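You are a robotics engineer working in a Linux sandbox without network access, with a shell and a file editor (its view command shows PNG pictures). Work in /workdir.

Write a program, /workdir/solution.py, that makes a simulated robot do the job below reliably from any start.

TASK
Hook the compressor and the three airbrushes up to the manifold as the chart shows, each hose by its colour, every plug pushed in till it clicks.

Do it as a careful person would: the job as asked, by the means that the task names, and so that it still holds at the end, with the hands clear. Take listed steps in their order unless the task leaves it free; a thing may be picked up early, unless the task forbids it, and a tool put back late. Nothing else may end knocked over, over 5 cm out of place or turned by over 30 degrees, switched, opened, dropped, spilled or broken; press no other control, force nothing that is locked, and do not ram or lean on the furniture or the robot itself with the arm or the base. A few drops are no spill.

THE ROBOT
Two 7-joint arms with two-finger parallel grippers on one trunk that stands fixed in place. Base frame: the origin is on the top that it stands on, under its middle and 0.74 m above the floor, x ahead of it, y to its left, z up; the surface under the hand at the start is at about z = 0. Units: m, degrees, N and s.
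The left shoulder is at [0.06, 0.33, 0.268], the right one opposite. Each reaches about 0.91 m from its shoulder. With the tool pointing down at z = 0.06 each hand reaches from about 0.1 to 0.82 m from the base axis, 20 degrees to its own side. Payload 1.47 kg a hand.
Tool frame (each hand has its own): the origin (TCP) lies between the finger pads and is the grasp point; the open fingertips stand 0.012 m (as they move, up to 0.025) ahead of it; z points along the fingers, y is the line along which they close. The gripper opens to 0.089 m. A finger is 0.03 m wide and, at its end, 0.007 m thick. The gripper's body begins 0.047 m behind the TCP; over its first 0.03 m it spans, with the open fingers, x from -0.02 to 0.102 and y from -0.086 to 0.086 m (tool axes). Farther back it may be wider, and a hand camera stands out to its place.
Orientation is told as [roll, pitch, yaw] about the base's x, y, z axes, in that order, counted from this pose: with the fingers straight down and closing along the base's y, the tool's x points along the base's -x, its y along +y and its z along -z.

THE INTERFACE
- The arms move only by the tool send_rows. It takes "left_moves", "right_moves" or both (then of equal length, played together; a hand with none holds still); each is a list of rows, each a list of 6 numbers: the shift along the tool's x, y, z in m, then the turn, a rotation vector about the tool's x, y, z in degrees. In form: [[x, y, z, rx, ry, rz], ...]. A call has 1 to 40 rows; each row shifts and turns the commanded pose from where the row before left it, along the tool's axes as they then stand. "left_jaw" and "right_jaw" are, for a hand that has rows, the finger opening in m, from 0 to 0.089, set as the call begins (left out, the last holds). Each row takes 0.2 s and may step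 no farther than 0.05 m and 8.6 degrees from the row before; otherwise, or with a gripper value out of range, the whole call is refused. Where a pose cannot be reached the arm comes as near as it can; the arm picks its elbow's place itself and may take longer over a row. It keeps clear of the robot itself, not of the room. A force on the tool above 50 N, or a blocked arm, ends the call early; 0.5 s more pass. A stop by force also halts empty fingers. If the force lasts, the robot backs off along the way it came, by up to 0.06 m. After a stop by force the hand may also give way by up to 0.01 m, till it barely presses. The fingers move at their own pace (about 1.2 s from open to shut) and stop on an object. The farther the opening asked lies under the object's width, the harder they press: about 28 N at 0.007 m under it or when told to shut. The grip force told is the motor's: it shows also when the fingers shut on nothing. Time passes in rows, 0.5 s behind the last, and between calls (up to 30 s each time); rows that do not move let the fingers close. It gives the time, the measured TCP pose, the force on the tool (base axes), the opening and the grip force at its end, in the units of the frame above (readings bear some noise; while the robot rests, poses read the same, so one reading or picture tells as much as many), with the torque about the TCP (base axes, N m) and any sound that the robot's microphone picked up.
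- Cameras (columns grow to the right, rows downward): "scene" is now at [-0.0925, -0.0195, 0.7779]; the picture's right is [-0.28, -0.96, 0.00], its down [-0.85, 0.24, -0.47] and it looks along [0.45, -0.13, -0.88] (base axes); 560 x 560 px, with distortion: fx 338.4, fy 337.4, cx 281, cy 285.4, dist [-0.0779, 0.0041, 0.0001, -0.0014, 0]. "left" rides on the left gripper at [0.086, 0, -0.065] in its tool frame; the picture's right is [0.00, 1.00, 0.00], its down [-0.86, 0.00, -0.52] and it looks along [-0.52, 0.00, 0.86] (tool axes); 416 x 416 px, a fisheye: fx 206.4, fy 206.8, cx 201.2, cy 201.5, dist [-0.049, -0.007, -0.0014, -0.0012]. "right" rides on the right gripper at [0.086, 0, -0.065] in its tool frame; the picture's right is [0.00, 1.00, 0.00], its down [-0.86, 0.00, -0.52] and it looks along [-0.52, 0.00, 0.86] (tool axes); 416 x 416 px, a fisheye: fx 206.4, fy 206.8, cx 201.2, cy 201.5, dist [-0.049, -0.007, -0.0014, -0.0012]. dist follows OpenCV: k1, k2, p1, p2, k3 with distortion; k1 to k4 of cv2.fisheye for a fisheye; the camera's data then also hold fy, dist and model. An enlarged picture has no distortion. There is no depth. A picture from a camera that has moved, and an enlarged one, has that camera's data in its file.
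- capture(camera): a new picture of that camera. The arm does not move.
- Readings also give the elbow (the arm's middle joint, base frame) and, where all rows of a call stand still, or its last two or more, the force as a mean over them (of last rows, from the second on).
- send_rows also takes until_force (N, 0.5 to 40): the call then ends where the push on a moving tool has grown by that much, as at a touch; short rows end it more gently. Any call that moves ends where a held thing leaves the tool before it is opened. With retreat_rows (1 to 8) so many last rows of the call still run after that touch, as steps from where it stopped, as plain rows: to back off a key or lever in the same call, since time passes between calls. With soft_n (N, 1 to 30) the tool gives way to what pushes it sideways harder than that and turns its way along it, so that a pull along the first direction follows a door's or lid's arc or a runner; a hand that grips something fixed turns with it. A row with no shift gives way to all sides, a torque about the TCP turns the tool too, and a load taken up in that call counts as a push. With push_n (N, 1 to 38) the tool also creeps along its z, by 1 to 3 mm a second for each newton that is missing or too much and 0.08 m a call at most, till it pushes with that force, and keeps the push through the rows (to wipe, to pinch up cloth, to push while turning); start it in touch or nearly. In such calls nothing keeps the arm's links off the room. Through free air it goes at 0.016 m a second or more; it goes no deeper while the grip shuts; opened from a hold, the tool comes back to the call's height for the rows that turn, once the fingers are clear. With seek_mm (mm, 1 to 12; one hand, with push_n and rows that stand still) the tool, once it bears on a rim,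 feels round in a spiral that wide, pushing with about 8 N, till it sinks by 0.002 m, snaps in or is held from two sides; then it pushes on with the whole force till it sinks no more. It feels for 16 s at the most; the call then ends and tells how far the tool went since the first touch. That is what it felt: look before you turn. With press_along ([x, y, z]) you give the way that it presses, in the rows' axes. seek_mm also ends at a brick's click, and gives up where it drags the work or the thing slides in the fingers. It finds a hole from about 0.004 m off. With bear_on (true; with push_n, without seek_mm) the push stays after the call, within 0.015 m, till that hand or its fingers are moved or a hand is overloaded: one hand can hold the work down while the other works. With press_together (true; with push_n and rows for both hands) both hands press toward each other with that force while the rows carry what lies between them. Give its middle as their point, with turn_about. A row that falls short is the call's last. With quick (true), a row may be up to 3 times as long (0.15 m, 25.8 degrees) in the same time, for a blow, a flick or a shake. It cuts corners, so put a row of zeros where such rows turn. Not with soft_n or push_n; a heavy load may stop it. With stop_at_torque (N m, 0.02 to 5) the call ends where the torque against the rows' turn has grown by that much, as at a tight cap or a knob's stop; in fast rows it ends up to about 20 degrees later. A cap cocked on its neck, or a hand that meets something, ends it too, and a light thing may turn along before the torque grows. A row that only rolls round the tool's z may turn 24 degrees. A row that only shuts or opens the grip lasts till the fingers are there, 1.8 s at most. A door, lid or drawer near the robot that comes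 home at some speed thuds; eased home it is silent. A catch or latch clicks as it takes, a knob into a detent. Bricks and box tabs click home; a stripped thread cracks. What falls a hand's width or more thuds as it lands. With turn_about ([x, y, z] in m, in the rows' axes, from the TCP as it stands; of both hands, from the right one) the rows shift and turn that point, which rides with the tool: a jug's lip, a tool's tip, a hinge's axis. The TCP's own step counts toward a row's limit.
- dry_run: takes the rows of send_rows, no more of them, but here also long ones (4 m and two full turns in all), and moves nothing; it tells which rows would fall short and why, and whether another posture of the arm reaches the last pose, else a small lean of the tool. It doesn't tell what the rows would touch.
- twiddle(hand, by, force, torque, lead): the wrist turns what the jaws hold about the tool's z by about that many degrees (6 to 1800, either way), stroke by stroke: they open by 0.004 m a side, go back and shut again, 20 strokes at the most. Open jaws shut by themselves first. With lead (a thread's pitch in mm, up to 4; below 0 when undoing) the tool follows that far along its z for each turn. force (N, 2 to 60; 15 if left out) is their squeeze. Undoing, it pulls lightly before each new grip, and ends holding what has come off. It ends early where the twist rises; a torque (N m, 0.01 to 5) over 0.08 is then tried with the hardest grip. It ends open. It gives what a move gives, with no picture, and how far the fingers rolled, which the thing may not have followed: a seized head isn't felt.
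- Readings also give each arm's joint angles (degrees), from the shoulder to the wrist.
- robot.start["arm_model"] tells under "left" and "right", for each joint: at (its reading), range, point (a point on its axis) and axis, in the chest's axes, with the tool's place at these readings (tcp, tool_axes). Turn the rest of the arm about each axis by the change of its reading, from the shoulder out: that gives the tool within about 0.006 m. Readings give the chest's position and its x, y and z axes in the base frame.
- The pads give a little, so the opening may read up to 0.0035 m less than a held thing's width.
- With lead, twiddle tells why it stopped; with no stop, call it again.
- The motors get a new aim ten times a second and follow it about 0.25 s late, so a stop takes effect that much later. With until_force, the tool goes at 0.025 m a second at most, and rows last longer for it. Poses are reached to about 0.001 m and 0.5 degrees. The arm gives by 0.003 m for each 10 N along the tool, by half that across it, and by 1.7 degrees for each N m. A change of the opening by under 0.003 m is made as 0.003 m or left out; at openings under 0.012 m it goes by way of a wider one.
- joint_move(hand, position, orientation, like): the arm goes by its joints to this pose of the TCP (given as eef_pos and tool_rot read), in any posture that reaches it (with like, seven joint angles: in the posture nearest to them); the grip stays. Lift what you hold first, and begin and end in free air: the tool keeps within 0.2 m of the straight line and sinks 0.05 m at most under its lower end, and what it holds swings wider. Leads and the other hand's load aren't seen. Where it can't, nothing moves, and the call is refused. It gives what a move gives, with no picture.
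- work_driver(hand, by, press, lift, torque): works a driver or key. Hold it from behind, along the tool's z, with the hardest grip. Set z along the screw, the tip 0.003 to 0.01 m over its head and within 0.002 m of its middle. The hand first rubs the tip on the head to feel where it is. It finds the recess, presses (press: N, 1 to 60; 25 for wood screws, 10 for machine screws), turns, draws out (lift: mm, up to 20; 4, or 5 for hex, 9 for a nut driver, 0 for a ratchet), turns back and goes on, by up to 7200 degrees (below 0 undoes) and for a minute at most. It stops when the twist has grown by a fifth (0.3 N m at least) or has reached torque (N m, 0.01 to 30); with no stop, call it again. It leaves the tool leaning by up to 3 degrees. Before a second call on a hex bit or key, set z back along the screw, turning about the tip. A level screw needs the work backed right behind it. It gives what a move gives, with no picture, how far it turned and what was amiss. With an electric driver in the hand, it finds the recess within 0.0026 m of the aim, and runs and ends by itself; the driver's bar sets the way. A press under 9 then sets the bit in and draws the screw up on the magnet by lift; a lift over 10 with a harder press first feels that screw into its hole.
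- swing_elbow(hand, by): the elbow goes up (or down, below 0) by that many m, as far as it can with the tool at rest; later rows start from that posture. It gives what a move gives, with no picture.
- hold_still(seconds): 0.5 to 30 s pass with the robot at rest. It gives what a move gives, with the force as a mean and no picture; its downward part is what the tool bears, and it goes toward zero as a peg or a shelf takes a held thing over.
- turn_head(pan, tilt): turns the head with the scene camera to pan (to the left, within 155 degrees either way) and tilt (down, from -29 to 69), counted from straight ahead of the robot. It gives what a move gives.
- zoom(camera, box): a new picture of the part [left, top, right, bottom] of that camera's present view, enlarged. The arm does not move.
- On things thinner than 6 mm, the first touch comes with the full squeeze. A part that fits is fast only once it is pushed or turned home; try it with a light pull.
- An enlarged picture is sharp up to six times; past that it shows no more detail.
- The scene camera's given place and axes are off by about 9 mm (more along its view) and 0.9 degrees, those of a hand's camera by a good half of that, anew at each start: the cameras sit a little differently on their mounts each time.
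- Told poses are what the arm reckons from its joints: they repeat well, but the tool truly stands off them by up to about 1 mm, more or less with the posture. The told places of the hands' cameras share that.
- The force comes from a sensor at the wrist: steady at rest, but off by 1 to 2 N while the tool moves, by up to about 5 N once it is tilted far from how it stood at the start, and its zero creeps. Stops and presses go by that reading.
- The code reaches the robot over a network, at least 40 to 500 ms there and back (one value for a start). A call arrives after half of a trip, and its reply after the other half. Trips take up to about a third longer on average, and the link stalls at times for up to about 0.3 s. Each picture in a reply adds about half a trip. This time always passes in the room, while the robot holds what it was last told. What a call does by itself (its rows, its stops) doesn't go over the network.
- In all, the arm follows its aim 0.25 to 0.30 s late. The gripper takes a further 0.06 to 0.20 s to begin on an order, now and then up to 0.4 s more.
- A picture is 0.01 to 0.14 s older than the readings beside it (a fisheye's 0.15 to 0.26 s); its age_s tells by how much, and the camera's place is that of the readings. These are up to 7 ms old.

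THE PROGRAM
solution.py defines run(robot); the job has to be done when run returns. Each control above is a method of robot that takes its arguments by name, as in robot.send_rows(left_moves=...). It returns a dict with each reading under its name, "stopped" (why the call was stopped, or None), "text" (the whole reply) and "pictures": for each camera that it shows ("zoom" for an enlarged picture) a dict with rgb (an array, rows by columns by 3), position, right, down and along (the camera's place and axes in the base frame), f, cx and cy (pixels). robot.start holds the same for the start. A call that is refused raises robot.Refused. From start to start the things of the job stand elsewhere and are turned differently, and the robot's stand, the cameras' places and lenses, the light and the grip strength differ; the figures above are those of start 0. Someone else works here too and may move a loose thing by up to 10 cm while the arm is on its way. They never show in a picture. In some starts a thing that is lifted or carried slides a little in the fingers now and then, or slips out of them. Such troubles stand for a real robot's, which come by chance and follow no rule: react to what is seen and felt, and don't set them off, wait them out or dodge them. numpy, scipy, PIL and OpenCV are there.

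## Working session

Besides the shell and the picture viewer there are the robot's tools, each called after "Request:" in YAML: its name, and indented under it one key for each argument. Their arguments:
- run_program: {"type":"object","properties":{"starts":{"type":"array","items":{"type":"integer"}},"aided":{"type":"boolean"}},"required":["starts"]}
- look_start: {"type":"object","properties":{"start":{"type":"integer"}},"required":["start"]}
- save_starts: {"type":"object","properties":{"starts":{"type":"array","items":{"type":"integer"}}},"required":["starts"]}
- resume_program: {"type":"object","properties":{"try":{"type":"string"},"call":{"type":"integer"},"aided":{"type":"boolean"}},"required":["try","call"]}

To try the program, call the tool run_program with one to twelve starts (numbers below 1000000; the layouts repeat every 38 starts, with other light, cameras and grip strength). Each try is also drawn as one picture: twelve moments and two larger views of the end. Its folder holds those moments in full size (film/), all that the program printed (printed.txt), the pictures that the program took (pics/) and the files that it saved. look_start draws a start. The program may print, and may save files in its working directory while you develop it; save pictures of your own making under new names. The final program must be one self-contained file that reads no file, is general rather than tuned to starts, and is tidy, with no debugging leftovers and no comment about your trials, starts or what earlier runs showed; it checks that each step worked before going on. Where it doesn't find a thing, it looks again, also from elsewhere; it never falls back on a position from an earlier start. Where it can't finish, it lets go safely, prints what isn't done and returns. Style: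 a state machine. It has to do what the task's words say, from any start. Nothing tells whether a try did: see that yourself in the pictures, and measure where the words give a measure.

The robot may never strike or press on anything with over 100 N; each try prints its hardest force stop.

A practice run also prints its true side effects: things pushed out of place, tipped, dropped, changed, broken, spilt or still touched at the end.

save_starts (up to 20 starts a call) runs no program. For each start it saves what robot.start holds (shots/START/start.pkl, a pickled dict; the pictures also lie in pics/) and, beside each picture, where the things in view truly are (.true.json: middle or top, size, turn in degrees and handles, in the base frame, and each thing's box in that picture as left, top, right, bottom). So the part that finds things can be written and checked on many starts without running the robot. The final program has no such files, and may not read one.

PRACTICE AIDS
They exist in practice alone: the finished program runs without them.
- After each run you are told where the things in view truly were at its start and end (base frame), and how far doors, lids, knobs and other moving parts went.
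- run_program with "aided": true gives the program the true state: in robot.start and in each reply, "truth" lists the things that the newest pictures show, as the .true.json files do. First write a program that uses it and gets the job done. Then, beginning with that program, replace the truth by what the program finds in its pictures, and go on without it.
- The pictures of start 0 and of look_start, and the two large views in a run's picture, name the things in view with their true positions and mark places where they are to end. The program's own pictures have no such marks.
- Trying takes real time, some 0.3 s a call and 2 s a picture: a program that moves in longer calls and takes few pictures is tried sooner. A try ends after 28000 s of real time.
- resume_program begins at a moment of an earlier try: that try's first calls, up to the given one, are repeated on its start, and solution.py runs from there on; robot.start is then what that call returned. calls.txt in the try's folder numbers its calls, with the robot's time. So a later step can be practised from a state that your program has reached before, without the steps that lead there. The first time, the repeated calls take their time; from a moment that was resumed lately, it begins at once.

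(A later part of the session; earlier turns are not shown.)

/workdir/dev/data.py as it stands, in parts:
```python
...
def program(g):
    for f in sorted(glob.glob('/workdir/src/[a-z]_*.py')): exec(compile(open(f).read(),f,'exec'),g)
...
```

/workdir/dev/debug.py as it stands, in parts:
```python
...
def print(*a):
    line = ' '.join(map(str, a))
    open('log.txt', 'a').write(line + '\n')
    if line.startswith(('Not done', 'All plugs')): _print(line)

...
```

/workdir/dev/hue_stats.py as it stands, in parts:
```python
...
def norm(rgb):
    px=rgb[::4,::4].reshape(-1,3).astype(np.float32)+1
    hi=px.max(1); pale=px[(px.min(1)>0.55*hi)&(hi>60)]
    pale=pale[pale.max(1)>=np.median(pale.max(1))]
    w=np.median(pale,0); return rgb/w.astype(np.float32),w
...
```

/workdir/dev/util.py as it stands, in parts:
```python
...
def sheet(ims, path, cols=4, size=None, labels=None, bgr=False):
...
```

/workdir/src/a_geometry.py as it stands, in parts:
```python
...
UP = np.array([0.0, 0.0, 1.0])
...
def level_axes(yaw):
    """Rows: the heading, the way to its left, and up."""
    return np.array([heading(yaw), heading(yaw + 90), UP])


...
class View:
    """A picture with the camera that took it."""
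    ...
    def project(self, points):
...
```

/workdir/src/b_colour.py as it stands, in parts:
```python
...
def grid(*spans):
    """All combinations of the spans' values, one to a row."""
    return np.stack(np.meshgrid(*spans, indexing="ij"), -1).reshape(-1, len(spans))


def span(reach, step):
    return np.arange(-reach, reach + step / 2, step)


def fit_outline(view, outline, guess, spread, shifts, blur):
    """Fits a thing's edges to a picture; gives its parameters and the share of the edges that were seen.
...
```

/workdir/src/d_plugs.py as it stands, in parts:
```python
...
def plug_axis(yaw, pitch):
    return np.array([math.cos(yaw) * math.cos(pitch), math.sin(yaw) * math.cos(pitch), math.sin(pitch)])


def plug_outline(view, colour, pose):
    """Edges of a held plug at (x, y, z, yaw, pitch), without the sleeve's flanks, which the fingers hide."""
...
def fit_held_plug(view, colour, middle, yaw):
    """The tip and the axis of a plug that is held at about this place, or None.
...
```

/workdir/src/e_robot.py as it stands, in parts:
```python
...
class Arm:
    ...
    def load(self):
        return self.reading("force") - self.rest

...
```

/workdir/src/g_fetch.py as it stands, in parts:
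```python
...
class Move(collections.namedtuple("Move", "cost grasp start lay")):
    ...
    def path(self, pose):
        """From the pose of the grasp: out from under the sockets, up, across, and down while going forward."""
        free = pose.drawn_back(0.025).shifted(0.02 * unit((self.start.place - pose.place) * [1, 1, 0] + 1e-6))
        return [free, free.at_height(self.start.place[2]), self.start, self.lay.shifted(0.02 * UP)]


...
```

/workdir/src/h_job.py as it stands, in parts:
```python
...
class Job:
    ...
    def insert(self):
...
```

Request:
run_program:
  starts: [8,10,15,16]
  aided: true

```text
start 8: the program ran to its end; ended at 1065 s after 641 calls; force stops 0; side effects: none; picture: runs/031_start8/film.png
truly, at the start (base frame, m): black airbrush hose middle [0.414, 0.098, 0.004]; black hose plug middle [0.455, 0.317, 0.007], turned -10.0 degrees; black hose plug middle [0.374, -0.121, 0.007], turned -10.0 degrees; pink airbrush hose middle [0.45, -0.094, 0.004]; pink hose plug middle [0.456, 0.204, 0.007], turned 1.0 degrees; pink hose plug middle [0.443, -0.392, 0.007], turned -1.0 degrees; blue airbrush hose middle [0.405, -0.172, 0.004]; blue hose plug middle [0.445, 0.123, 0.007], turned -7.0 degrees; blue hose plug middle [0.365, -0.468, 0.007], turned -8.0 degrees; teal airbrush hose middle [0.235, -0.162, 0.003]; teal hose plug middle [0.213, 0.181, 0.007], turned 4.0 degrees; teal hose plug middle [0.258, -0.504, 0.007], turned 4.0 degrees; pink airbrush middle [0.518, -0.22, 0.103], turned -90.0 degrees; blue airbrush middle [0.518, -0.305, 0.103], turned -90.0 degrees; hook-up chart middle [0.655, -0.143, 0.188], turned -92.0 degrees; bench compressor middle [0.607, 0.19, 0.061], turned -119.0 degrees
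truly, at the end (base frame, m): black airbrush hose middle [0.386, 0.193, 0.033]; black hose plug middle [0.518, 0.24, 0.054], turned -118.0 degrees; black hose plug middle [0.464, 0.086, 0.055], turned 86.0 degrees; pink airbrush hose middle [0.319, -0.149, 0.037]; pink hose plug middle [0.463, -0.035, 0.055], turned -87.0 degrees; pink hose plug middle [0.464, -0.22, 0.093], turned 92.0 degrees; blue airbrush hose middle [0.316, -0.201, 0.047]; blue hose plug middle [0.464, -0.095, 0.055], turned -91.0 degrees; blue hose plug middle [0.464, -0.305, 0.093], turned -90.0 degrees; teal airbrush hose middle [0.318, -0.181, 0.039]; teal hose plug middle [0.464, 0.025, 0.055], turned -89.0 degrees; teal hose plug middle [0.464, -0.39, 0.092], turned 95.0 degrees; teal airbrush middle [0.518, -0.39, 0.103], turned -90.0 degrees; blue airbrush middle [0.518, -0.305, 0.103], turned -90.0 degrees; pink airbrush middle [0.518, -0.22, 0.103], turned -90.0 degrees; bench compressor middle [0.611, 0.189, 0.061], turned -119.0 degrees
All plugs have clicked in.

start 10: the program ran to its end; ended at 1131 s after 728 calls; force stops 0; side effects: none; picture: runs/031_start10/film.png
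truly, at the start (base frame, m): black airbrush hose middle [0.454, 0.088, 0.004]; black hose plug middle [0.426, 0.309, 0.007], turned 6.0 degrees; black hose plug middle [0.482, -0.133, 0.007], turned 7.0 degrees; pink airbrush hose middle [0.412, -0.103, 0.004]; pink hose plug middle [0.458, 0.191, 0.008], turned -20.0 degrees; pink hose plug middle [0.377, -0.399, 0.007], turned -7.0 degrees; blue airbrush hose middle [0.302, -0.172, 0.004]; blue hose plug middle [0.28, 0.126, 0.007], turned 4.0 degrees; blue hose plug middle [0.324, -0.469, 0.007], turned 4.0 degrees; teal airbrush hose middle [0.193, 0.027, 0.003]; teal hose plug middle [0.214, 0.369, 0.007], turned -4.0 degrees; teal hose plug middle [0.172, -0.316, 0.007], turned -3.0 degrees; pink airbrush middle [0.518, -0.22, 0.103], turned -90.0 degrees; blue airbrush middle [0.518, -0.305, 0.103], turned -90.0 degrees; teal airbrush middle [0.518, -0.39, 0.103], turned -90.0 degrees; hook-up chart middle [0.675, -0.121, 0.188], turned -86.0 degrees
truly, at the end (base frame, m): black airbrush hose middle [0.365, 0.158, 0.035]; black hose plug middle [0.491, 0.231, 0.055], turned -81.0 degrees; black hose plug middle [0.464, 0.085, 0.055], turned -90.0 degrees; pink airbrush hose middle [0.33, -0.159, 0.036]; pink hose plug middle [0.464, -0.035, 0.055], turned -90.0 degrees; pink hose plug middle [0.464, -0.22, 0.093], turned -90.0 degrees; blue airbrush hose middle [0.318, -0.208, 0.038]; blue hose plug middle [0.464, -0.095, 0.055], turned -88.0 degrees; blue hose plug middle [0.464, -0.305, 0.093], turned 93.0 degrees; teal airbrush hose middle [0.319, -0.18, 0.038]; teal hose plug middle [0.464, 0.025, 0.055], turned -88.0 degrees; teal hose plug middle [0.464, -0.39, 0.092], turned 95.0 degrees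; teal airbrush middle [0.518, -0.39, 0.103], turned -90.0 degrees; blue airbrush middle [0.518, -0.305, 0.103], turned -90.0 degrees; pink airbrush middle [0.518, -0.22, 0.103], turned -90.0 degrees; bench compressor middle [0.596, 0.249, 0.061], turned -80.0 degrees
All plugs have clicked in.

start 15: the program ran to its end; ended at 1461 s after 807 calls; force stops 0; side effects: none; picture: runs/031_start15/film.png
truly, at the start (base frame, m): black airbrush hose middle [0.456, -0.042, 0.004]; black hose plug middle [0.484, 0.179, 0.007], turned -7.0 degrees; black hose plug middle [0.429, -0.264, 0.007], turned -7.0 degrees; pink airbrush hose middle [0.429, -0.033, 0.004]; pink hose plug middle [0.481, 0.261, 0.007], turned -10.0 degrees; pink hose plug middle [0.377, -0.326, 0.007], turned -10.0 degrees; blue airbrush hose middle [0.323, -0.171, 0.004]; blue hose plug middle [0.317, 0.127, 0.007], turned 1.0 degrees; blue hose plug middle [0.329, -0.469, 0.007], turned 1.0 degrees; teal airbrush hose middle [0.205, -0.046, 0.003]; teal hose plug middle [0.217, 0.297, 0.007], turned -2.0 degrees; teal hose plug middle [0.193, -0.389, 0.007], turned -2.0 degrees; pink airbrush middle [0.518, -0.22, 0.103], turned -90.0 degrees; blue airbrush middle [0.518, -0.305, 0.103], turned -90.0 degrees; teal airbrush middle [0.518, -0.39, 0.103], turned -90.0 degrees; hook-up chart middle [0.68, -0.122, 0.188], turned -97.0 degrees
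truly, at the end (base frame, m): black airbrush hose middle [0.393, 0.131, 0.048]; black hose plug middle [0.537, 0.199, 0.055], turned -60.0 degrees; black hose plug middle [0.464, 0.085, 0.055], turned 91.0 degrees; pink airbrush hose middle [0.322, -0.149, 0.043]; pink hose plug middle [0.464, -0.035, 0.055], turned -90.0 degrees; pink hose plug middle [0.464, -0.22, 0.093], turned -89.0 degrees; blue airbrush hose middle [0.318, -0.206, 0.037]; blue hose plug middle [0.464, -0.095, 0.055], turned -88.0 degrees; blue hose plug middle [0.464, -0.305, 0.093], turned 92.0 degrees; teal airbrush hose middle [0.319, -0.179, 0.038]; teal hose plug middle [0.464, 0.025, 0.055], turned -87.0 degrees; teal hose plug middle [0.464, -0.39, 0.093], turned 90.0 degrees; teal airbrush middle [0.518, -0.39, 0.103], turned -90.0 degrees; blue airbrush middle [0.518, -0.305, 0.103], turned -90.0 degrees; pink airbrush middle [0.518, -0.22, 0.103], turned -90.0 degrees; bench compressor middle [0.629, 0.251, 0.061], turned -61.0 degrees
All plugs have clicked in.

start 16: the program ran to its end; ended at 817 s after 481 calls; force stops 0; side effects: none; picture: runs/031_start16/film.png
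truly, at the start (base frame, m): black airbrush hose middle [0.399, 0.039, 0.004]; black hose plug middle [0.418, 0.261, 0.007], turned -5.0 degrees; black hose plug middle [0.381, -0.184, 0.007], turned -5.0 degrees; pink airbrush hose middle [0.445, -0.182, 0.004]; pink hose plug middle [0.437, 0.116, 0.007], turned 2.0 degrees; pink hose plug middle [0.454, -0.48, 0.007], turned 2.0 degrees; blue airbrush hose middle [0.311, -0.062, 0.005]; blue hose plug middle [0.342, 0.234, 0.007], turned -7.0 degrees; blue hose plug middle [0.257, -0.353, 0.008], turned -26.0 degrees; teal airbrush hose middle [0.272, -0.134, 0.003]; teal hose plug middle [0.251, 0.208, 0.007], turned 4.0 degrees; teal hose plug middle [0.294, -0.476, 0.007], turned 2.0 degrees; pink airbrush middle [0.518, -0.22, 0.103], turned -90.0 degrees; bench compressor middle [0.547, 0.24, 0.061], turned -89.0 degrees; blue airbrush middle [0.518, -0.305, 0.103], turned -90.0 degrees; hook-up chart middle [0.654, -0.126, 0.188], turned -89.0 degrees
truly, at the end (base frame, m): black airbrush hose middle [0.34, 0.153, 0.032]; black hose plug middle [0.441, 0.238, 0.055], turned -89.0 degrees; black hose plug middle [0.464, 0.085, 0.055], turned 93.0 degrees; pink airbrush hose middle [0.323, -0.155, 0.036]; pink hose plug middle [0.464, -0.035, 0.055], turned -88.0 degrees; pink hose plug middle [0.464, -0.22, 0.093], turned 93.0 degrees; blue airbrush hose middle [0.323, -0.207, 0.038]; blue hose plug middle [0.464, -0.095, 0.055], turned 90.0 degrees; blue hose plug middle [0.464, -0.305, 0.093], turned 89.0 degrees; teal airbrush hose middle [0.319, -0.18, 0.037]; teal hose plug middle [0.464, 0.025, 0.055], turned -88.0 degrees; teal hose plug middle [0.464, -0.39, 0.093], turned 90.0 degrees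; teal airbrush middle [0.518, -0.39, 0.103], turned -90.0 degrees; blue airbrush middle [0.518, -0.305, 0.103], turned -90.0 degrees; bench compressor middle [0.547, 0.24, 0.061], turned -89.0 degrees; pink airbrush middle [0.518, -0.22, 0.103], turned -90.0 degrees
All plugs have clicked in.
```

```bash
cd /workdir && for s in 8 10 15 16; do echo "== $s"; grep -v "^    " runs/031_start$s/log.txt | cut -c1-200; grep "^   \[" runs/031_start$s/log.txt | cut -c1-200; done
```

```text
== 8
insert: the plug doesn't find the hole
  fetch manifold IN [ 0.372 -0.122] -101: right hose l0.07 lean(0, 0) at [ 0.388 -0.052] -101 to [ 0.358 -0.022] -107 h0.10 -> [ 0.337 -0.09 ] -107 c0.08 t171
manifold IN: the black plug is in
  regrip compressor False [13. -7.  0.] 0.03 0.02949999999999999
  hold 135 [-30.  -0.  -0.] 0.025680480071584764
compressor: the black plug is in
  fetch port 3 [0.444 0.125] 83: right hose l0.18 lean(0, 0) at [ 0.423 -0.057] -106 to [ 0.318 -0.132] -81 h0.10 -> [0.338 0.037] 53 c0.20 t455
port 3: the blue plug is in
  fetch port 2 [0.455 0.206] 91: right hose l0.34 lean(0, 0) at [ 0.44  -0.135] -83 to [ 0.335 -0.255] -47 h0.10 -> [0.376 0.019] 51 c0.31 t581
port 2: the pink plug is in
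  fetch port 1 [0.21  0.182] 93: left plug l0.01 lean(15, 0) at [0.211 0.171] 93 to [0.247 0.112] 92 h0.11 -> [0.241 0.119] 92 c0.09 t703
port 1: the teal plug is in
  fetch pink airbrush [ 0.457 -0.465] -57: right plug l0.01 lean(15, 0) at [ 0.451 -0.456] -57 to [ 0.415 -0.487] -79 h0.11 -> [ 0.423 -0.494] -79 c0.11 t818
pink airbrush: the pink plug is in
blue airbrush: the blue plug is in
teal airbrush: the teal plug is in
All plugs have clicked in.
== 10
  fetch manifold IN [ 0.482 -0.131] -84: left hose l0.36 lean(0, 0) at [0.441 0.225] 99 to [0.366 0.285] 3 h0.10 -> [0.371 0.083] -44 c0.34 t37
  fetch manifold IN [0.394 0.006] -48: left hose l0.06 lean(0, 0) at [0.36 0.05] 127 to [0.375 0.17 ] 67 h0.10 -> [0.352 0.119] -113 c0.18 t93
manifold IN: the black plug is in
  regrip compressor False [15.  2.  0.] 0.03 0.02949999999999997
  hold 90 [-30.  -0.  -0.] 0.025710413334627466
compressor: the black plug is in
port 3: the blue plug is in
  fetch port 2 [0.425 0.234] 64: left hose l0.18 lean(0, 0) at [0.361 0.061] 70 to [ 0.256 -0.089] 114 h0.10 -> [0.231 0.079] 67 c0.56 t507
  fetch port 2 [0.209 0.091] 101: left hose l0.06 lean(0, 0) at [0.224 0.037] 107 to [ 0.269 -0.023] 107 h0.10 -> [0.252 0.031] 107 c0.09 t565
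port 2: the pink plug is in
  fetch port 1 [0.215 0.368] 87: left plug l0.01 lean(12, 25) at [0.215 0.357] 87 to [0.34  0.325] 75 h0.11 -> [0.337 0.335] 75 c0.15 t691
port 1: the teal plug is in
pink airbrush: the pink plug is in
blue airbrush: the blue plug is in
  fetch teal airbrush [ 0.173 -0.366] -71: right plug l0.01 lean(0, -32) at [ 0.169 -0.356] -251 to [ 0.32  -0.416] -259 h0.10 -> [ 0.321 -0.423] -79 c0.21 t961
fetch: there is no room for the fingers
  fetch teal airbrush [ 0.173 -0.366] -71: right hose l0.28 lean(0, 0) at [ 0.116 -0.094] -95 to [ 0.386 -0.184] -65 h0.10 -> [ 0.292 -0.363] -154 c0.65 t998
teal airbrush: the teal plug is in
All plugs have clicked in.
== 15
insert: the plug doesn't find the hole
  fetch manifold IN [ 0.429 -0.26 ] -91: right hose l0.07 lean(0, 0) at [ 0.433 -0.188] -91 to [ 0.388 -0.113] -114 h0.10 -> [ 0.359 -0.179] -114 c0.28 t204
insert: the plug doesn't find the hole
  fetch manifold IN [ 0.357 -0.192] -98: right hose l0.14 lean(0, 0) at [ 0.375 -0.057] -98 to [0.345 0.048] -135 h0.10 -> [ 0.254 -0.052] -117 c0.19 t413
manifold IN: the black plug is in
  fetch port 3 [0.314 0.127] 91: left hose l0.06 lean(0, 0) at [0.317 0.071] 91 to [ 0.272 -0.004] 97 h0.10 -> [0.265 0.052] 97 c0.10 t559
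port 3: the blue plug is in
  fetch port 2 [0.478 0.26 ] 80: right hose l0.41 lean(0, 0) at [ 0.413 -0.14 ] -94 to [ 0.353 -0.29 ] -27 h0.10 -> [0.374 0.019] 56 c0.43 t694
port 2: the pink plug is in
  regrip compressor False [7. 4. 0.] 0.03 0.019005459969777073
  hold 135 [-30.  -0.  -0.] 0.040565935589106594
compressor: the black plug is in
  fetch port 1 [0.214 0.295] 88: left plug l0.01 lean(12, -25) at [0.213 0.284] 88 to [0.339 0.314] 79 h0.11 -> [0.335 0.322] 79 c0.15 t997
port 1: the teal plug is in
  fetch pink airbrush [ 0.482 -0.429] -40: right hose l0.07 lean(0, 0) at [ 0.429 -0.38 ] -40 to [ 0.414 -0.41 ] -79 h0.10 -> [ 0.428 -0.481] -79 c0.13 t1132
pink airbrush: the pink plug is in
blue airbrush: the blue plug is in
  fetch teal airbrush [ 0.194 -0.415] -78: right plug l0.01 lean(-12, 25) at [ 0.192 -0.404] -78 to [ 0.317 -0.418] -80 h0.11 -> [ 0.313 -0.427] -80 c0.13 t1341
teal airbrush: the teal plug is in
All plugs have clicked in.
== 16
manifold IN: the black plug is in
  fetch port 3 [0.341 0.233] 83: left hose l0.18 lean(0, 0) at [0.326 0.05 ] 76 to [ 0.206 -0.13 ] 107 h0.10 -> [0.195 0.044] 68 c0.33 t124
port 3: the blue plug is in
  regrip compressor False [15.  0.  0.] 0.03 0.029499999999999978
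  hold 90 [-30.  -0.  -0.] 0.029423877107324095
compressor: the black plug is in
  fetch port 2 [0.436 0.116] 91: right hose l0.25 lean(0, 0) at [ 0.44 -0.13] -87 to [ 0.365 -0.22 ] -70 h0.10 -> [0.379 0.008] 65 c0.22 t411
port 2: the pink plug is in
port 1: the teal plug is in
pink airbrush: the pink plug is in
blue airbrush: the blue plug is in
teal airbrush: the teal plug is in
All plugs have clicked in.
```

View /workdir/runs/031_start8/film.png

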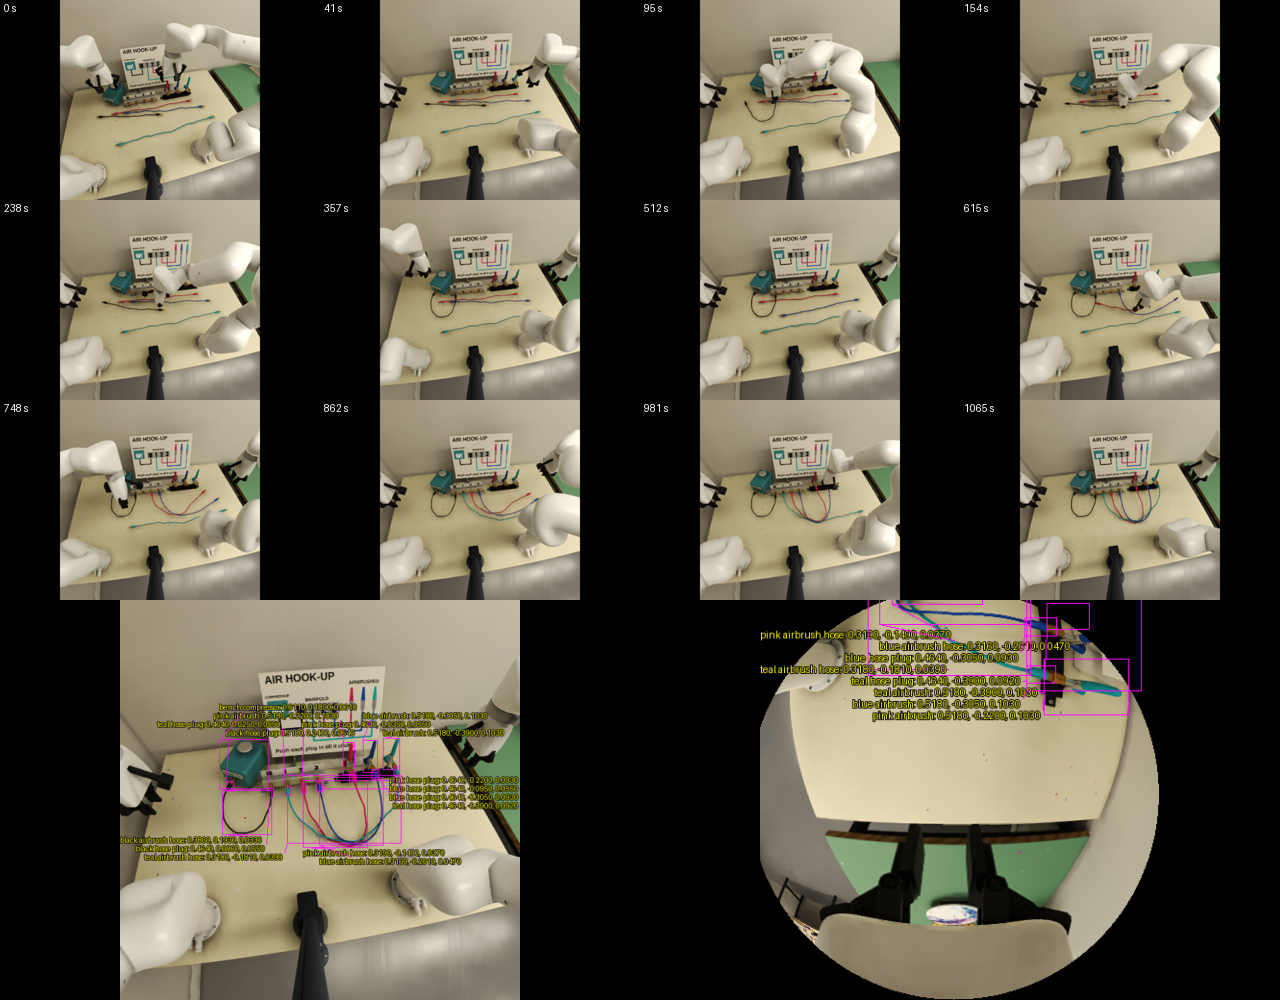

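```bash
cd /workdir && head -14 runs/031_start8/log.txt | cut -c1-250; echo; head -28 runs/031_start15/log.txt | cut -c1-250
```

```text
    fit -7.0 0.6 7.5 | -2.2 -1.1 s0.57 loose -4.9 0.3 6.0 | -1.5 -0.7 s0.70 hole -2.1 -1.4 l0.73 lean [0. 0. 0.] right TRUE 1.2 0.8 0.7 t3
    push -5.0/16,2,-3 [] grip 27.8 14.9
    push -4.0/17,4,-9 [] grip 28.5 14.9
    push -5.0/17,2,-3 [] grip 28.2 14.9
    push -5.0/15,2,-3 [] grip 28.0 14.9
    push -5.1/16,3,-3 [] grip 27.8 14.9
    push -5.1/16,2,-3 [] grip 27.9 14.9
    push -5.2/16,2,-3 [] grip 27.8 14.9
insert: the plug doesn't find the hole
    drift right [-10.  -0.  11.   1.  -5.  -0.   3.] err 0.001 [0.41 0.08 0.15] t136
  fetch manifold IN [ 0.372 -0.122] -101: right hose l0.07 lean(0, 0) at [ 0.388 -0.052] -101 to [ 0.358 -0.022] -107 h0.10 -> [ 0.337 -0.09 ] -107 c0.08 t171
    fit -0.1 0.2 -0.0 | -1.5 4.7 s0.70 loose 2.1 -0.1 -1.6 | -0.9 5.2 s0.80 hole 0.2 -0.2 l0.73 lean [0. 0. 0.] right TRUE 0.6 1.4 0.4 t2
    fit 0.3 -0.6 -0.1 | -1.0 -0.2 s0.77 loose 2.6 -0.7 -2.2 | -1.0 0.8 s0.80 hole -0.4 0.2 l0.73 lean [0. 5. 0.] right TRUE 0.9 0.6 0.6 t-2
    push 5.8/5,0,-2 9.7/8,1,-3 10.6/15,3,-5 [] grip 27.8 14.9

    drift right [-10.  -0.  10.  -0.   1.   0.  -0.] err 0.002 [ 0.41 -0.08  0.15] t79
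    drift right [-18.   1.  20.  -0.  -7.   1.   5.] err 0.001 [0.39 0.08 0.15] t87
    fit -6.4 1.4 3.7 | 2.7 -8.0 s0.60 loose -4.0 0.5 2.1 | 0.6 -5.4 s0.53 hole -0.9 -0.0 l0.77 lean [0. 0. 0.] right TRUE 1.6 0.9 1.1 t3
    fit -1.1 1.6 -0.0 | 4.7 -2.0 s0.43 loose -1.8 1.6 0.7 | 4.5 -1.8 s0.43 hole 0.5 0.1 l0.76 lean [-0. -8.  0.] right TRUE 7.7 -0.5 -1.8 t11
    push -5.5/16,2,-3 [] grip 27.7 14.9
    push -3.8/15,3,-4 [] grip 28.6 14.9
    push 0.7/9,-1,-1 2.3/16,3,-4 [] grip 27.4 14.9
    push 1.6/10,2,-5 1.8/17,6,-9 [] grip 27.8 14.9
    push 1.5/10,-1,-7 1.7/16,2,-10 [] grip 28.0 14.9
    push -3.7/17,3,-3 [] grip 27.8 14.9
    push -3.6/16,3,-4 [] grip 28.4 14.9
insert: the plug doesn't find the hole
    drift right [ 21.  -1. -20.  -0.  -6.   1.   5.] err 0.001 [ 0.43 -0.25  0.15] t179
  fetch manifold IN [ 0.429 -0.26 ] -91: right hose l0.07 lean(0, 0) at [ 0.433 -0.188] -91 to [ 0.388 -0.113] -114 h0.10 -> [ 0.359 -0.179] -114 c0.28 t204
    drift right [-12.   0.  13.  -0.  -5.   1.   3.] err 0.002 [0.39 0.08 0.15] t304
    fit -6.7 1.5 4.2 | 3.2 -7.8 s0.60 loose -4.3 0.6 2.7 | 0.9 -5.5 s0.53 hole -0.1 -0.1 l0.77 lean [0. 0. 0.] right TRUE 1.1 0.1 0.4 t4
    fit -1.0 1.7 -0.0 | 4.5 -1.8 s0.50 loose 2.7 0.9 -1.7 | 3.1 2.0 s0.40 hole -0.4 0.0 l0.76 lean [-0. -8.  0.] right TRUE 8.2 -0.4 -2.5 t12
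    push -5.6/16,3,-4 [] grip 27.3 14.9
    push -5.5/16,4,-4 [] grip 27.6 14.9
    push -4.5/15,-0,-0 [] grip 28.3 14.9
    push -1.2/15,0,-3 [] grip 27.5 14.9
    push -5.4/16,2,-4 [] grip 27.9 14.9
    push -5.3/17,3,-4 [] grip 28.2 14.9
    push -5.4/17,3,-4 [] grip 27.8 14.9
insert: the plug doesn't find the hole
  fetch manifold IN [ 0.357 -0.192] -98: right hose l0.14 lean(0, 0) at [ 0.375 -0.057] -98 to [0.345 0.048] -135 h0.10 -> [ 0.254 -0.052] -117 c0.19 t413
    fit -1.1 -0.1 -0.1 | -0.3 0.5 s0.60 loose 2.4 -0.2 -3.2 | -0.2 2.7 s0.83 hole 0.4 -0.1 l0.78 lean [0. 0. 0.] right TRUE 0.8 0.1 0.1 t0
    push 5.1/5,1,-2 9.1/6,1,-1 10.8/14,4,-4 10.9/14,2,-2 11.1/16,2,-3 [] grip 27.8 14.9
```

```bash
cd /workdir && ls dev; cat dev/util.py | head -60; ls runs/031_start8/*.pkl | head -3; ls runs/*/aim*.pkl | wc -l
```

```text
base.py
cal.pkl
collect1.py
collect2.py
data.py
debug.py
e1.py
e2.py
e3.py
e4.py
e5.py
e6.py
e7.py
ed.py
explore1.py
explore2.py
explore3.py
explore4.py
explore5.py
explore6.py
explore7.py
finger.pkl
fit1.py
fit_finger.py
handpics.py
hold_search.py
hold_search2.py
hue_stats.py
kin.py
kin0.py
mock.py
pics.py
probe.py
probe_foot.py
probe_pop.py
t_aim.py
t_brace.py
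t_chart0.py
t_comp.py
t_fetch.py
t_find.py
t_fing.py
t_fing0.py
t_fix.py
t_geo.py
t_holes.py
t_label.py
t_lay.py
t_lean.py
t_man.py
t_man2.py
t_plug.py
t_plug2.py
t_reach.py
t_regrip.py
t_room.py
t_row.py
t_touch.py
t_trace.py
t_x.py
tops.py
util.py
import cv2, numpy as np
def sheet(ims, path, cols=4, size=None, labels=None, bgr=False):
    out=[]
    for i,im in enumerate(ims):
        im=np.ascontiguousarray(im if bgr else im[:,:,::-1])
        if size: im=cv2.resize(im,size if isinstance(size,tuple) else (size,size),interpolation=cv2.INTER_AREA if im.shape[1]>(size[0] if isinstance(size,tuple) else size) else cv2.INTER_CUBIC)
        if labels: cv2.putText(im,str(labels[i]),(4,16),0,0.5,(0,0,0),3); cv2.putText(im,str(labels[i]),(4,16),0,0.5,(0,255,255),1)
        out.append(im)
    while len(out)%cols: out.append(np.zeros_like(out[0]))
    cv2.imwrite(path,np.vstack([np.hstack(out[i:i+cols]) for i in range(0,len(out),cols)]))
runs/031_start8/aim01.pkl
runs/031_start8/aim02.pkl
runs/031_start8/aim03.pkl
265
```

```bash
cd /workdir && cat dev/t_aim.py; cat dev/data.py | head -40
```

```text
import sys; sys.path.insert(0,'dev'); from data import *; from util import *
program(globals()); np.set_printoptions(precision=1,suppress=True,linewidth=200)
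rows=[]
for f in sorted(glob.glob('runs/016*/aim*.pkl')):
    d=pickle.load(open(f,'rb')); v=View.__new__(View); v.__dict__=d['view']; g=d['guess']; s=d['socket']; A=level_axes(s['yaw'])
    if not d['truth']: continue
    t=min(d['truth'],key=lambda t:np.linalg.norm(t['centre']-g[:3]))
    outline=functools.partial(plug_outline,v,s['colour'],held=True)
    shifts=grid(span(.012,.001),span(.002,.001),[0.])@A; res=[]
    for p in (0,-8,-16,8):
        g2=g.copy(); g2[4]=math.radians(p)
        r,sh=fit_outline(v,outline,g2,[.01,.01,.01,.1,.1],shifts,.0012); res.append((sh,r))
    sh,r=max(res,key=lambda x:x[0]); pit=np.degrees([x[1][4] for x in res])
    rows.append([*(A@(r[:3]-t['centre'])*1000),np.degrees(r[4]),t['tilt']-90,sh])
    if abs(t['tilt']-90)>3.5 or abs(np.degrees(r[4]))>3.5: print(f[9:],round(t['tilt']-90),pit,[round(x[0],2) for x in res],np.array(rows[-1][:3]))
R=np.array(rows); print(R.mean(0),R.std(0))
import pickle, glob, sys, os
sys.path.insert(0,'/workdir/src'); sys.path.insert(0,'/workdir/dev')
def load(k):
    for r in ('012','011','010'):
        f='/workdir/runs/%s_start%d/P.pkl'%(r,k)
        if os.path.exists(f): return pickle.load(open(f,'rb'))
def start(k): return pickle.load(open('/workdir/shots/%d/start.pkl'%k,'rb'))
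def truth_of(P,name):
    for v in P.values():
        if isinstance(v,dict) and v.get('truth'):
            for t in v['truth']:
                if t['name']==name: return t
def program(g):
    for f in sorted(glob.glob('/workdir/src/[a-z]_*.py')): exec(compile(open(f).read(),f,'exec'),g)
def pic(run,n):
    import json, cv2
    f=glob.glob('/workdir/runs/%s/pics/%03d_*.json'%(run,n))[0]
    j=json.load(open(f)); j['rgb']=cv2.imread(f.replace('.json','.png'))[:,:,::-1].copy(); return j
```

```bash
cd /workdir && cat > dev/t_aim2.py <<'EOF'
import sys; sys.path.insert(0,'dev'); from data import *; from util import *
program(globals()); np.set_printoptions(precision=1,suppress=True,linewidth=200)
DEBUG_FIT=lambda *a:None
def loadaim(f):
    d=pickle.load(open(f,'rb')); v=View.__new__(View); v.__dict__=d['view']; g=d['guess']; s=d['socket']
    t=min(d['truth'],key=lambda t:np.linalg.norm(t['centre']-g[:3])) if d['truth'] else None
    return v,g,s,t,d['hand']
if __name__=='__main__':
    ims=[]
    for f in sys.argv[1:]:
        v,g,s,t,h=loadaim(f)
        im=cv2.resize(v.rgb,(832,832),interpolation=cv2.INTER_CUBIC); k=832/len(v.rgb)
        for p,col in ((g,(0,255,0)),):
            for q in v.project(plug_outline(v,s['colour'],p)[0]): cv2.circle(im,tuple(int(x) for x in (q+.5)*k),2,col,-1)
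        ims.append(im[100:700,116:716].copy())
    sheet(ims,'v/a.png',cols=2)
EOF
python dev/t_aim2.py runs/031_start8/aim01.pkl runs/031_start8/aim02.pkl runs/031_start15/aim01.pkl runs/031_start15/aim05.pkl
```

```text
(no output)
```

View /workdir/v/a.png

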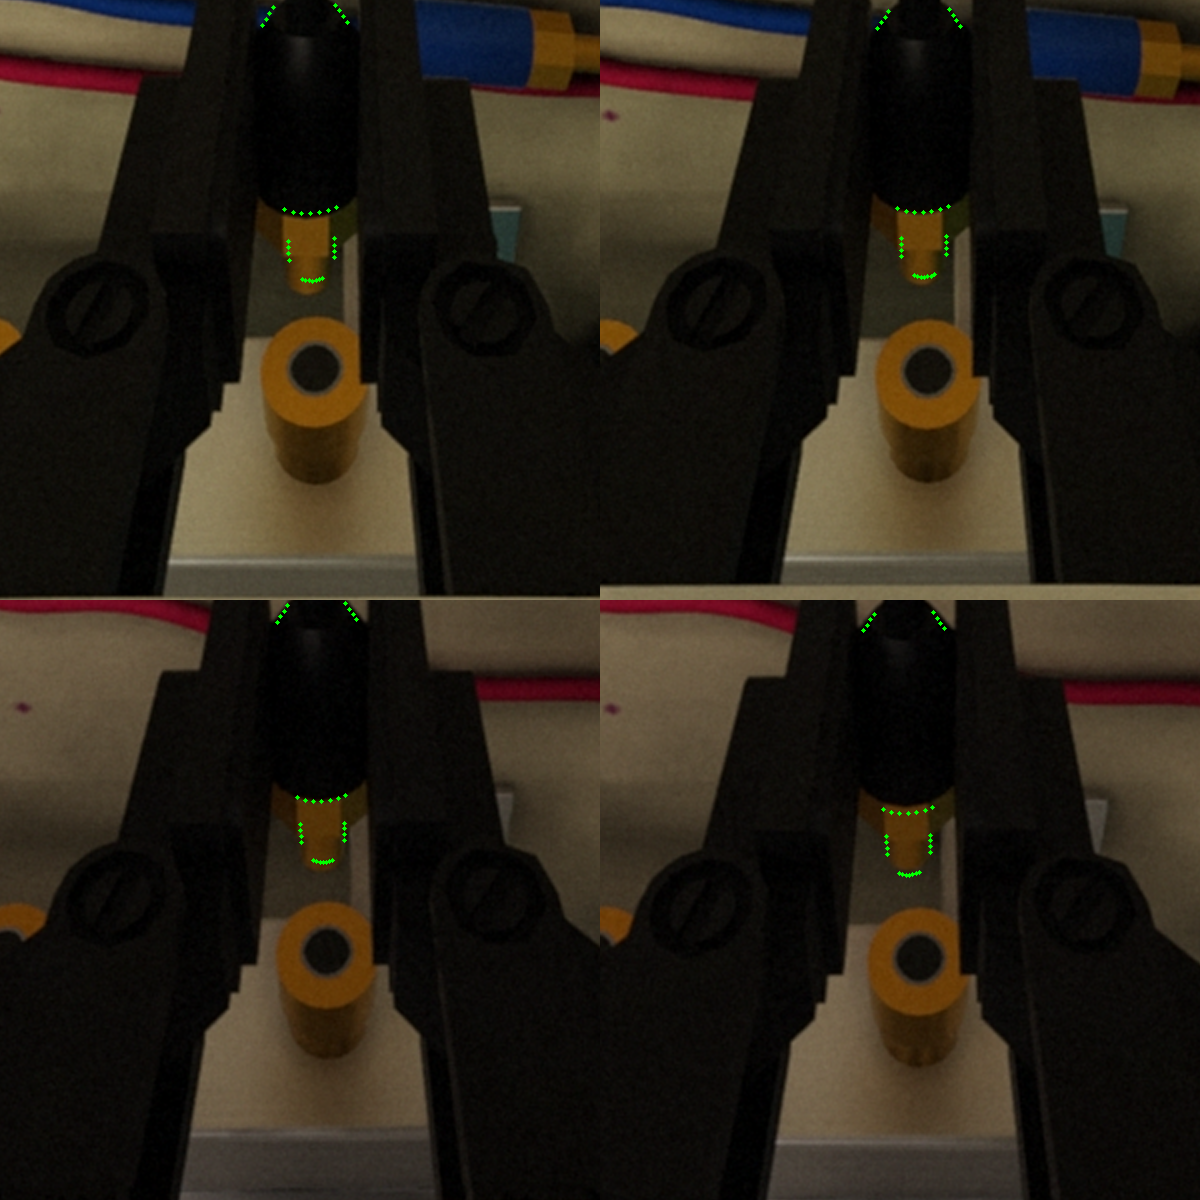

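```bash
cd /workdir && cat > dev/t_aim3.py <<'EOF'
import sys; sys.path.insert(0,'dev'); from t_aim2 import *
rows=[]; names=[]
for f in sorted(glob.glob('runs/*/aim*.pkl')):
    try: v,g,s,t,h=loadaim(f)
    except Exception as e: continue
    if t is None: continue
    A=level_axes(s['yaw'])
    outline=functools.partial(plug_outline,v,s['colour'])
    shifts=grid(span(.012,.001),span(.002,.001),[0.])@A
    loose,ls=fit_outline(v,outline,g,[.01,.01,.01,.1,.1],shifts,.0012)
    tight,ts=fit_outline(v,outline,g,[.005,.005,.0002,.05,.03],shifts,.0012)
    rows.append(np.r_[s['colour'],A@(t['centre']-g[:3])*1000,t['tilt']-90, A@(loose-g)[:3]*1000,np.degrees(loose-g)[3:],ls, A@(tight-g)[:3]*1000,np.degrees(tight-g)[3:],ts]); names.append(f)
pickle.dump((names,np.array(rows)),open('dev/aim_stats.pkl','wb'))
R=np.array(rows); print(len(R))
for n,r in zip(names,R):
    if abs(r[3])>2 or abs(r[4])>4 or abs(r[7]+1.6)>2.5 or abs(r[9])>4.5: print(n[5:-4],int(r[0]),'true',r[1:5],'loose',r[5:10],'%.2f'%r[10],'tight',r[11:16],'%.2f'%r[16])
EOF
time python dev/t_aim3.py
```

```text
265
016_start0/aim05 3 true [-4.4 -0.   1.1 -5. ] loose [-3.4 -0.   0.5 -0.1 -4.6] 0.77 tight [-2.8  0.1  0.   0.3 -4.3] 0.80
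016_start14/aim02 2 true [-4.2 -1.   1.4 -9. ] loose [-2.9 -0.2 -0.5 -0.4 -7.4] 0.80 tight [-3.1 -0.7 -0.   0.9 -0.6] 0.37
016_start14/aim07 1 true [-2.6 -0.5  0.7 -6. ] loose [-2.4 -0.5  0.3 -1.3 -6. ] 0.70 tight [-1.9 -0.4 -0.  -1.  -5.6] 0.77
016_start5/aim02 2 true [ -3.5  -0.2   2.5 -15. ] loose [ 0.1  0.  -1.   0.7 -9. ] 0.53 tight [-0.7  0.7 -0.  -0.8 -0.5] 0.20
016_start5/aim08 1 true [-0.5 -0.4  1.8 -5. ] loose [-1.  -0.1 -0.  -0.2 -4.3] 0.73 tight [-1.1 -0.1 -0.  -0.3 -4.3] 0.77
016_start7/aim04 2 true [-1.5 -1.2  1.1  3. ] loose [-0.5  0.  -1.2  0.2  5.2] 1.00 tight [-1.6  0.  -0.1  0.3  4.2] 0.90
018_start12/aim01 0 true [-3.3  0.   1.7  5. ] loose [-5.7  0.1  2.6  0.1 -3.7] 0.53 tight [-2.2  0.1  0.1 -0.1  1.4] 0.60
018_start12/aim04 3 true [ -5.5   0.6   4.5 -20. ] loose [-6.9 -0.  -3.5  7.3  0.7] 0.27 tight [-10.8   1.9  -0.    1.9  -1.5] 0.27
018_start12/aim05 3 true [ -6.   -0.2   2.1 -13. ] loose [-0.4  0.5 -1.9  1.6 -7. ] 0.47 tight [-2.3  1.9 -0.   1.2 -0.1] 0.20
018_start12/aim06 3 true [-3.5 -0.   2.5 -5. ] loose [-6.9  1.1  3.5  2.7 -5.7] 0.47 tight [-0.7 -0.2  0.1  2.8 -3. ] 0.37
021_start12/aim02 0 true [-4.2  0.7  0.9 -5. ] loose [-4.  -0.1  0.2 -0.7 -4.6] 0.83 tight [-3.7 -0.1 -0.  -0.5 -4.3] 0.80
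021_start13/aim01 0 true [-3.   0.5  0.1  1. ] loose [ 0.  -0.2 -4.1 -0.3  3. ] 0.80 tight [-5.5 -0.6 -0.   1.4  1.5] 0.67
021_start9/aim11 3 true [-5.   0.1  1.1 -5. ] loose [-3.6 -0.1 -0.5 -0.1 -3.8] 0.87 tight [-4.  -0.1 -0.1 -0.1 -4.1] 0.87
021_start9/aim13 2 true [-5.   0.6  0.4  3. ] loose [-7.4  0.1  2.9  1.3 -4.4] 0.47 tight [-3.4  0.4  0.1  1.2  1.5] 0.43
021_start9/aim14 3 true [-3.2  0.6  0.8 -6. ] loose [-2.5 -0.   1.1  0.3 -6.1] 0.80 tight [-0.7  0.  -0.1  0.2 -3. ] 0.57
026_start4/aim03 3 true [ 0.9 -0.1  0.9  5. ] loose [ 0.2 -0.2  0.1 -0.3  2.3] 0.57 tight [ 0.2 -0.1  0.1 -0.2  1.7] 0.60
026_start6/aim07 1 true [-0.1 -0.9  0.4 -5. ] loose [ 0.1 -0.2 -0.2 -0.7 -4.2] 0.77 tight [ 0.1  0.2 -0.1  0.7 -3.8] 0.80
030_start10/aim05 3 true [-0.4 -0.4  0.5  7. ] loose [-1.2 -0.1  0.7  0.1  1.9] 0.60 tight [-0.5 -0.1  0.1  0.2  2.6] 0.57
030_start16/aim09 2 true [ -2.   -0.6   2.5 -17. ] loose [ 5.4  0.2 -3.6  1.2 -6.3] 0.50 tight [ 1.3  1.6 -0.   1.6 -0.2] 0.20
030_start16/aim10 2 true [-3.8 -0.7  1.4 -6. ] loose [-3.   0.2  1.7 -0.4 -0.4] 0.53 tight [ 0.1 -0.   0.1 -0.4  1.9] 0.47
030_start17/aim05 3 true [ 0.8 -1.1  0.3  4. ] loose [ 3.1 -0.1 -1.3  0.1  4.9] 0.93 tight [ 1.8  0.  -0.1  0.2  3.8] 0.83
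030_start18/aim03 3 true [-0.6 -0.3  0.6  4. ] loose [ 1.  -0.1 -0.7  0.3  5.1] 0.93 tight [ 0.2 -0.  -0.1  0.3  4.5] 0.90
030_start18/aim06 1 true [ 0.1 -0.2  0.4  3. ] loose [ 1.7  0.  -1.8  0.5  4.6] 0.93 tight [-0.1  0.  -0.1  0.5  3. ] 0.77
030_start8/aim01 0 true [1.8 0.5 0.1 3. ] loose [ 4.4 -0.1 -3.2 -0.3  5.8] 0.80 tight [ 1.   0.  -0.1 -0.3  2.9] 0.67
030_start8/aim07 2 true [0.6 0.7 0.6 4. ] loose [ 1.5 -0.1 -1.9  0.   4.7] 0.77 tight [-0.5 -0.  -0.1 -0.1  3. ] 0.57
031_start10/aim03 2 true [-0.1  0.4  0.2  4. ] loose [-1.1 -0.   1.   0.2  0.3] 0.60 tight [ 0.2 -0.   0.1  0.2  2. ] 0.60
031_start15/aim01 0 true [1.6 0.9 1.1 3. ] loose [-4.   0.5  2.1  0.6 -5.4] 0.53 tight [-0.9  0.4  0.   0.7 -0.6] 0.57
031_start15/aim02 0 true [ 7.7 -0.5 -1.8 11. ] loose [-1.8  1.6  0.7  4.5 -1.8] 0.43 tight [-0.9  1.9  0.1  5.2 -1.8] 0.47
031_start15/aim03 0 true [1.1 0.1 0.4 4. ] loose [-4.3  0.6  2.7  0.9 -5.5] 0.53 tight [-0.4  0.3  0.   0.6  0.1] 0.57
031_start15/aim04 0 true [ 8.2 -0.4 -2.5 12. ] loose [ 2.7  0.9 -1.7  3.1  2. ] 0.40 tight [-0.1  0.8 -0.1  2.6 -0.3] 0.37
031_start16/aim01 0 true [ 0.6 -0.7 -0.2  2. ] loose [ 1.4  0.4 -1.4  0.8  4.6] 0.70 tight [-0.   0.4 -0.1  0.8  3. ] 0.60
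031_start8/aim01 0 true [1.2 0.8 0.7 3. ] loose [-4.9  0.3  6.  -1.5 -0.7] 0.70 tight [ 2.8 -0.7  0.   0.   1.7] 0.50
031_start8/aim02 0 true [0.6 1.4 0.4 2. ] loose [ 2.1 -0.1 -1.6 -0.9  5.2] 0.80 tight [ 0.1  0.1 -0.  -1.2  4.3] 0.80
real	0m32.754s
user	0m31.817s
sys	0m0.897s
```

```bash
cd /workdir && cat > dev/t_aim4.py <<'EOF'
import sys; sys.path.insert(0,'dev'); from t_aim2 import *
def multi(view,colour,middle,yaw,pitches=(0,6,-7,-14),zs=.0002,ps=.04):
    outline=functools.partial(plug_outline,view,colour)
    shifts=grid(span(.012,.001),span(.002,.001),[0.])@level_axes(yaw)
    fits=[fit_outline(view,outline,np.r_[middle+0.00013*max(-p,0)*UP,np.radians([yaw,p])],[.005,.005,zs,.05,ps],shifts,.0012) for p in pitches]
    return fits
out=[]
for f in sorted(glob.glob('runs/*/aim*.pkl')):
    v,g,s,t,h=loadaim(f)
    if t is None: continue
    r=fit_held_plug(v,s['colour'],g[:3],s['yaw'])
    out.append((f,s['colour'],s['yaw'],g,t['centre'],t['tilt']-90,r,multi(v,s['colour'],g[:3],s['yaw'])))
pickle.dump(out,open('dev/aim_multi.pkl','wb'))
EOF
time python dev/t_aim4.py
cat > dev/t_aim5.py <<'EOF'
import sys; sys.path.insert(0,'dev'); from t_aim2 import *
out=pickle.load(open('dev/aim_multi.pkl','rb'))
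def err(tip,pitch,yaw,c,tilt):
    A=level_axes(yaw); tt=c+.025*plug_axis(math.radians(yaw),math.radians(tilt))
    return np.r_[(A@(tip-tt)*1000)[[0,2]],pitch-tilt]
for pen in (None,0,.004,.008,.015):
    E=[]
    for f,col,yaw,g,c,tilt,r,fits in out:
        if pen is None:
            if r is None: E.append([9,9,9]); continue
            E.append(err(r[0],math.degrees(math.asin(r[1][2])),yaw,c,tilt))
        else:
            p,sh=max(fits,key=lambda x:x[1]-pen*abs(math.degrees(x[0][4])))
            E.append(err(p[:3]+.025*plug_axis(*p[3:]),math.degrees(p[4]),yaw,c,tilt))
    E=np.array(E); m=np.median(E,0); D=np.abs(E-m)
    print(pen,'median',m,'rms',np.sqrt((D**2).mean(0)),'n>2mm',(D[:,1]>2).sum(),'n>3mm',(D[:,1]>3).sum(),'pitch>5',(D[:,2]>5).sum())
    if pen==.004:
        for o,e in zip(out,E):
            if abs(e[1]-m[1])>1.8: print('  ',o[0][5:-4],o[1],'tilt',round(o[5]),'z',round((o[4]-o[3][:3])[2]*1000,1),e,[(round(math.degrees(p[4])),round(s,2)) for p,s in o[7]])
EOF
python dev/t_aim5.py
```

```text
None median [-0.5 -0.3 -0.2] rms [1.6 1.  2. ] n>2mm 6 n>3mm 5 pitch>5 9
0 median [-0.5 -0.2  0. ] rms [1.3 0.8 1.9] n>2mm 5 n>3mm 3 pitch>5 7
0.004 median [-0.5 -0.2  0. ] rms [1.3 0.8 1.9] n>2mm 5 n>3mm 3 pitch>5 7
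   018_start11/aim03 0 tilt 0 z 1.2 [-4.4 -3.6 -7.8] [(-2, 0.43), (4, 0.33), (-8, 0.5), (-14, 0.27)]
   018_start12/aim07 3 tilt 3 z -1.9 [-6.6  2.7  1.9] [(0, 0.43), (5, 0.47), (-5, 0.27), (-12, 0.1)]
   021_start12/aim01 0 tilt 0 z -0.8 [-1.3  1.6  1.9] [(0, 0.6), (2, 0.77), (-7, 0.5), (-12, 0.47)]
   021_start9/aim13 2 tilt 3 z 0.4 [ -1.9  -4.5 -13.6] [(2, 0.43), (4, 0.47), (-6, 0.33), (-11, 0.53)]
   030_start16/aim10 2 tilt -6 z 1.4 [4.3 2.5 8.8] [(3, 0.57), (3, 0.5), (-7, 0.27), (-14, 0.13)]
   031_start15/aim02 0 tilt 11 z -1.8 [ -9.8  -4.4 -16.5] [(-2, 0.47), (1, 0.4), (-5, 0.5), (-11, 0.27)]
0.008 median [-0.5 -0.2  0. ] rms [1.2 0.8 1.9] n>2mm 4 n>3mm 3 pitch>5 6
0.015 median [-0.5 -0.2  0. ] rms [1.2 0.7 1.8] n>2mm 3 n>3mm 2 pitch>5 5
real	1m24.805s
user	1m24.234s
sys	0m0.828s
```

```bash
cd /workdir && sed -i 's/if pen==.004/if pen==.015/; s/if abs(e\[1\]-m\[1\])>1.8/if abs(e[1]-m[1])>1.8 or abs(o[5])>8/' dev/t_aim5.py && python dev/t_aim5.py | tail -14; cat dev/ed.py; python dev/t_aim2.py runs/021_start9/aim13.pkl runs/030_start16/aim10.pkl runs/018_start11/aim03.pkl runs/018_start12/aim07.pkl
```

```text
0 median [-0.5 -0.2  0. ] rms [1.3 0.8 1.9] n>2mm 5 n>3mm 3 pitch>5 7
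0.004 median [-0.5 -0.2  0. ] rms [1.3 0.8 1.9] n>2mm 5 n>3mm 3 pitch>5 7
0.008 median [-0.5 -0.2  0. ] rms [1.2 0.8 1.9] n>2mm 4 n>3mm 3 pitch>5 6
0.015 median [-0.5 -0.2  0. ] rms [1.2 0.7 1.8] n>2mm 3 n>3mm 2 pitch>5 5
   016_start14/aim02 2 tilt -9 z 1.4 [-0.2 -0.3  0.7] [(-1, 0.33), (6, 0.23), (-8, 0.7), (-11, 0.37)]
   016_start5/aim02 2 tilt -15 z 2.5 [-0.6 -0.8 -0.2] [(-1, 0.23), (8, 0.23), (-10, 0.37), (-15, 0.6)]
   018_start11/aim03 0 tilt 0 z 1.2 [-0.8 -2.1 -1.7] [(-2, 0.43), (4, 0.33), (-8, 0.5), (-14, 0.27)]
   018_start12/aim04 3 tilt -20 z 4.5 [-3.3  3.  17.5] [(-2, 0.27), (8, 0.3), (-7, 0.3), (-16, 0.4)]
   018_start12/aim05 3 tilt -13 z 2.1 [ 1.7 -0.8  0.8] [(-1, 0.2), (7, 0.23), (-12, 0.47), (-15, 0.47)]
   021_start12/aim01 0 tilt 0 z -0.8 [-1.3  1.6  1.9] [(0, 0.6), (2, 0.77), (-7, 0.5), (-12, 0.47)]
   030_start16/aim09 2 tilt -17 z 2.5 [-0.   0.3  2. ] [(0, 0.23), (5, 0.17), (-12, 0.4), (-15, 0.57)]
   030_start16/aim10 2 tilt -6 z 1.4 [4.3 2.5 8.8] [(3, 0.57), (3, 0.5), (-7, 0.27), (-14, 0.13)]
   031_start15/aim02 0 tilt 11 z -1.8 [ -8.4  -3.7 -12.9] [(-2, 0.47), (1, 0.4), (-5, 0.5), (-11, 0.27)]
   031_start15/aim04 0 tilt 12 z -2.5 [ 0.9  0.  -5.9] [(0, 0.33), (6, 0.43), (-6, 0.23), (-13, 0.2)]
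def sub(path, old, new, count=1):
    path='/workdir/src/'+path if '/' not in path else path
    s=open(path).read(); assert s.count(old)>=1, (path, old); open(path,'w').write(s.replace(old,new,count))
def between(path, a, b, new):
    path='/workdir/src/'+path if '/' not in path else path
    s=open(path).read(); i=s.index(a); j=s.index(b,i); open(path,'w').write(s[:i]+new+s[j:])
```

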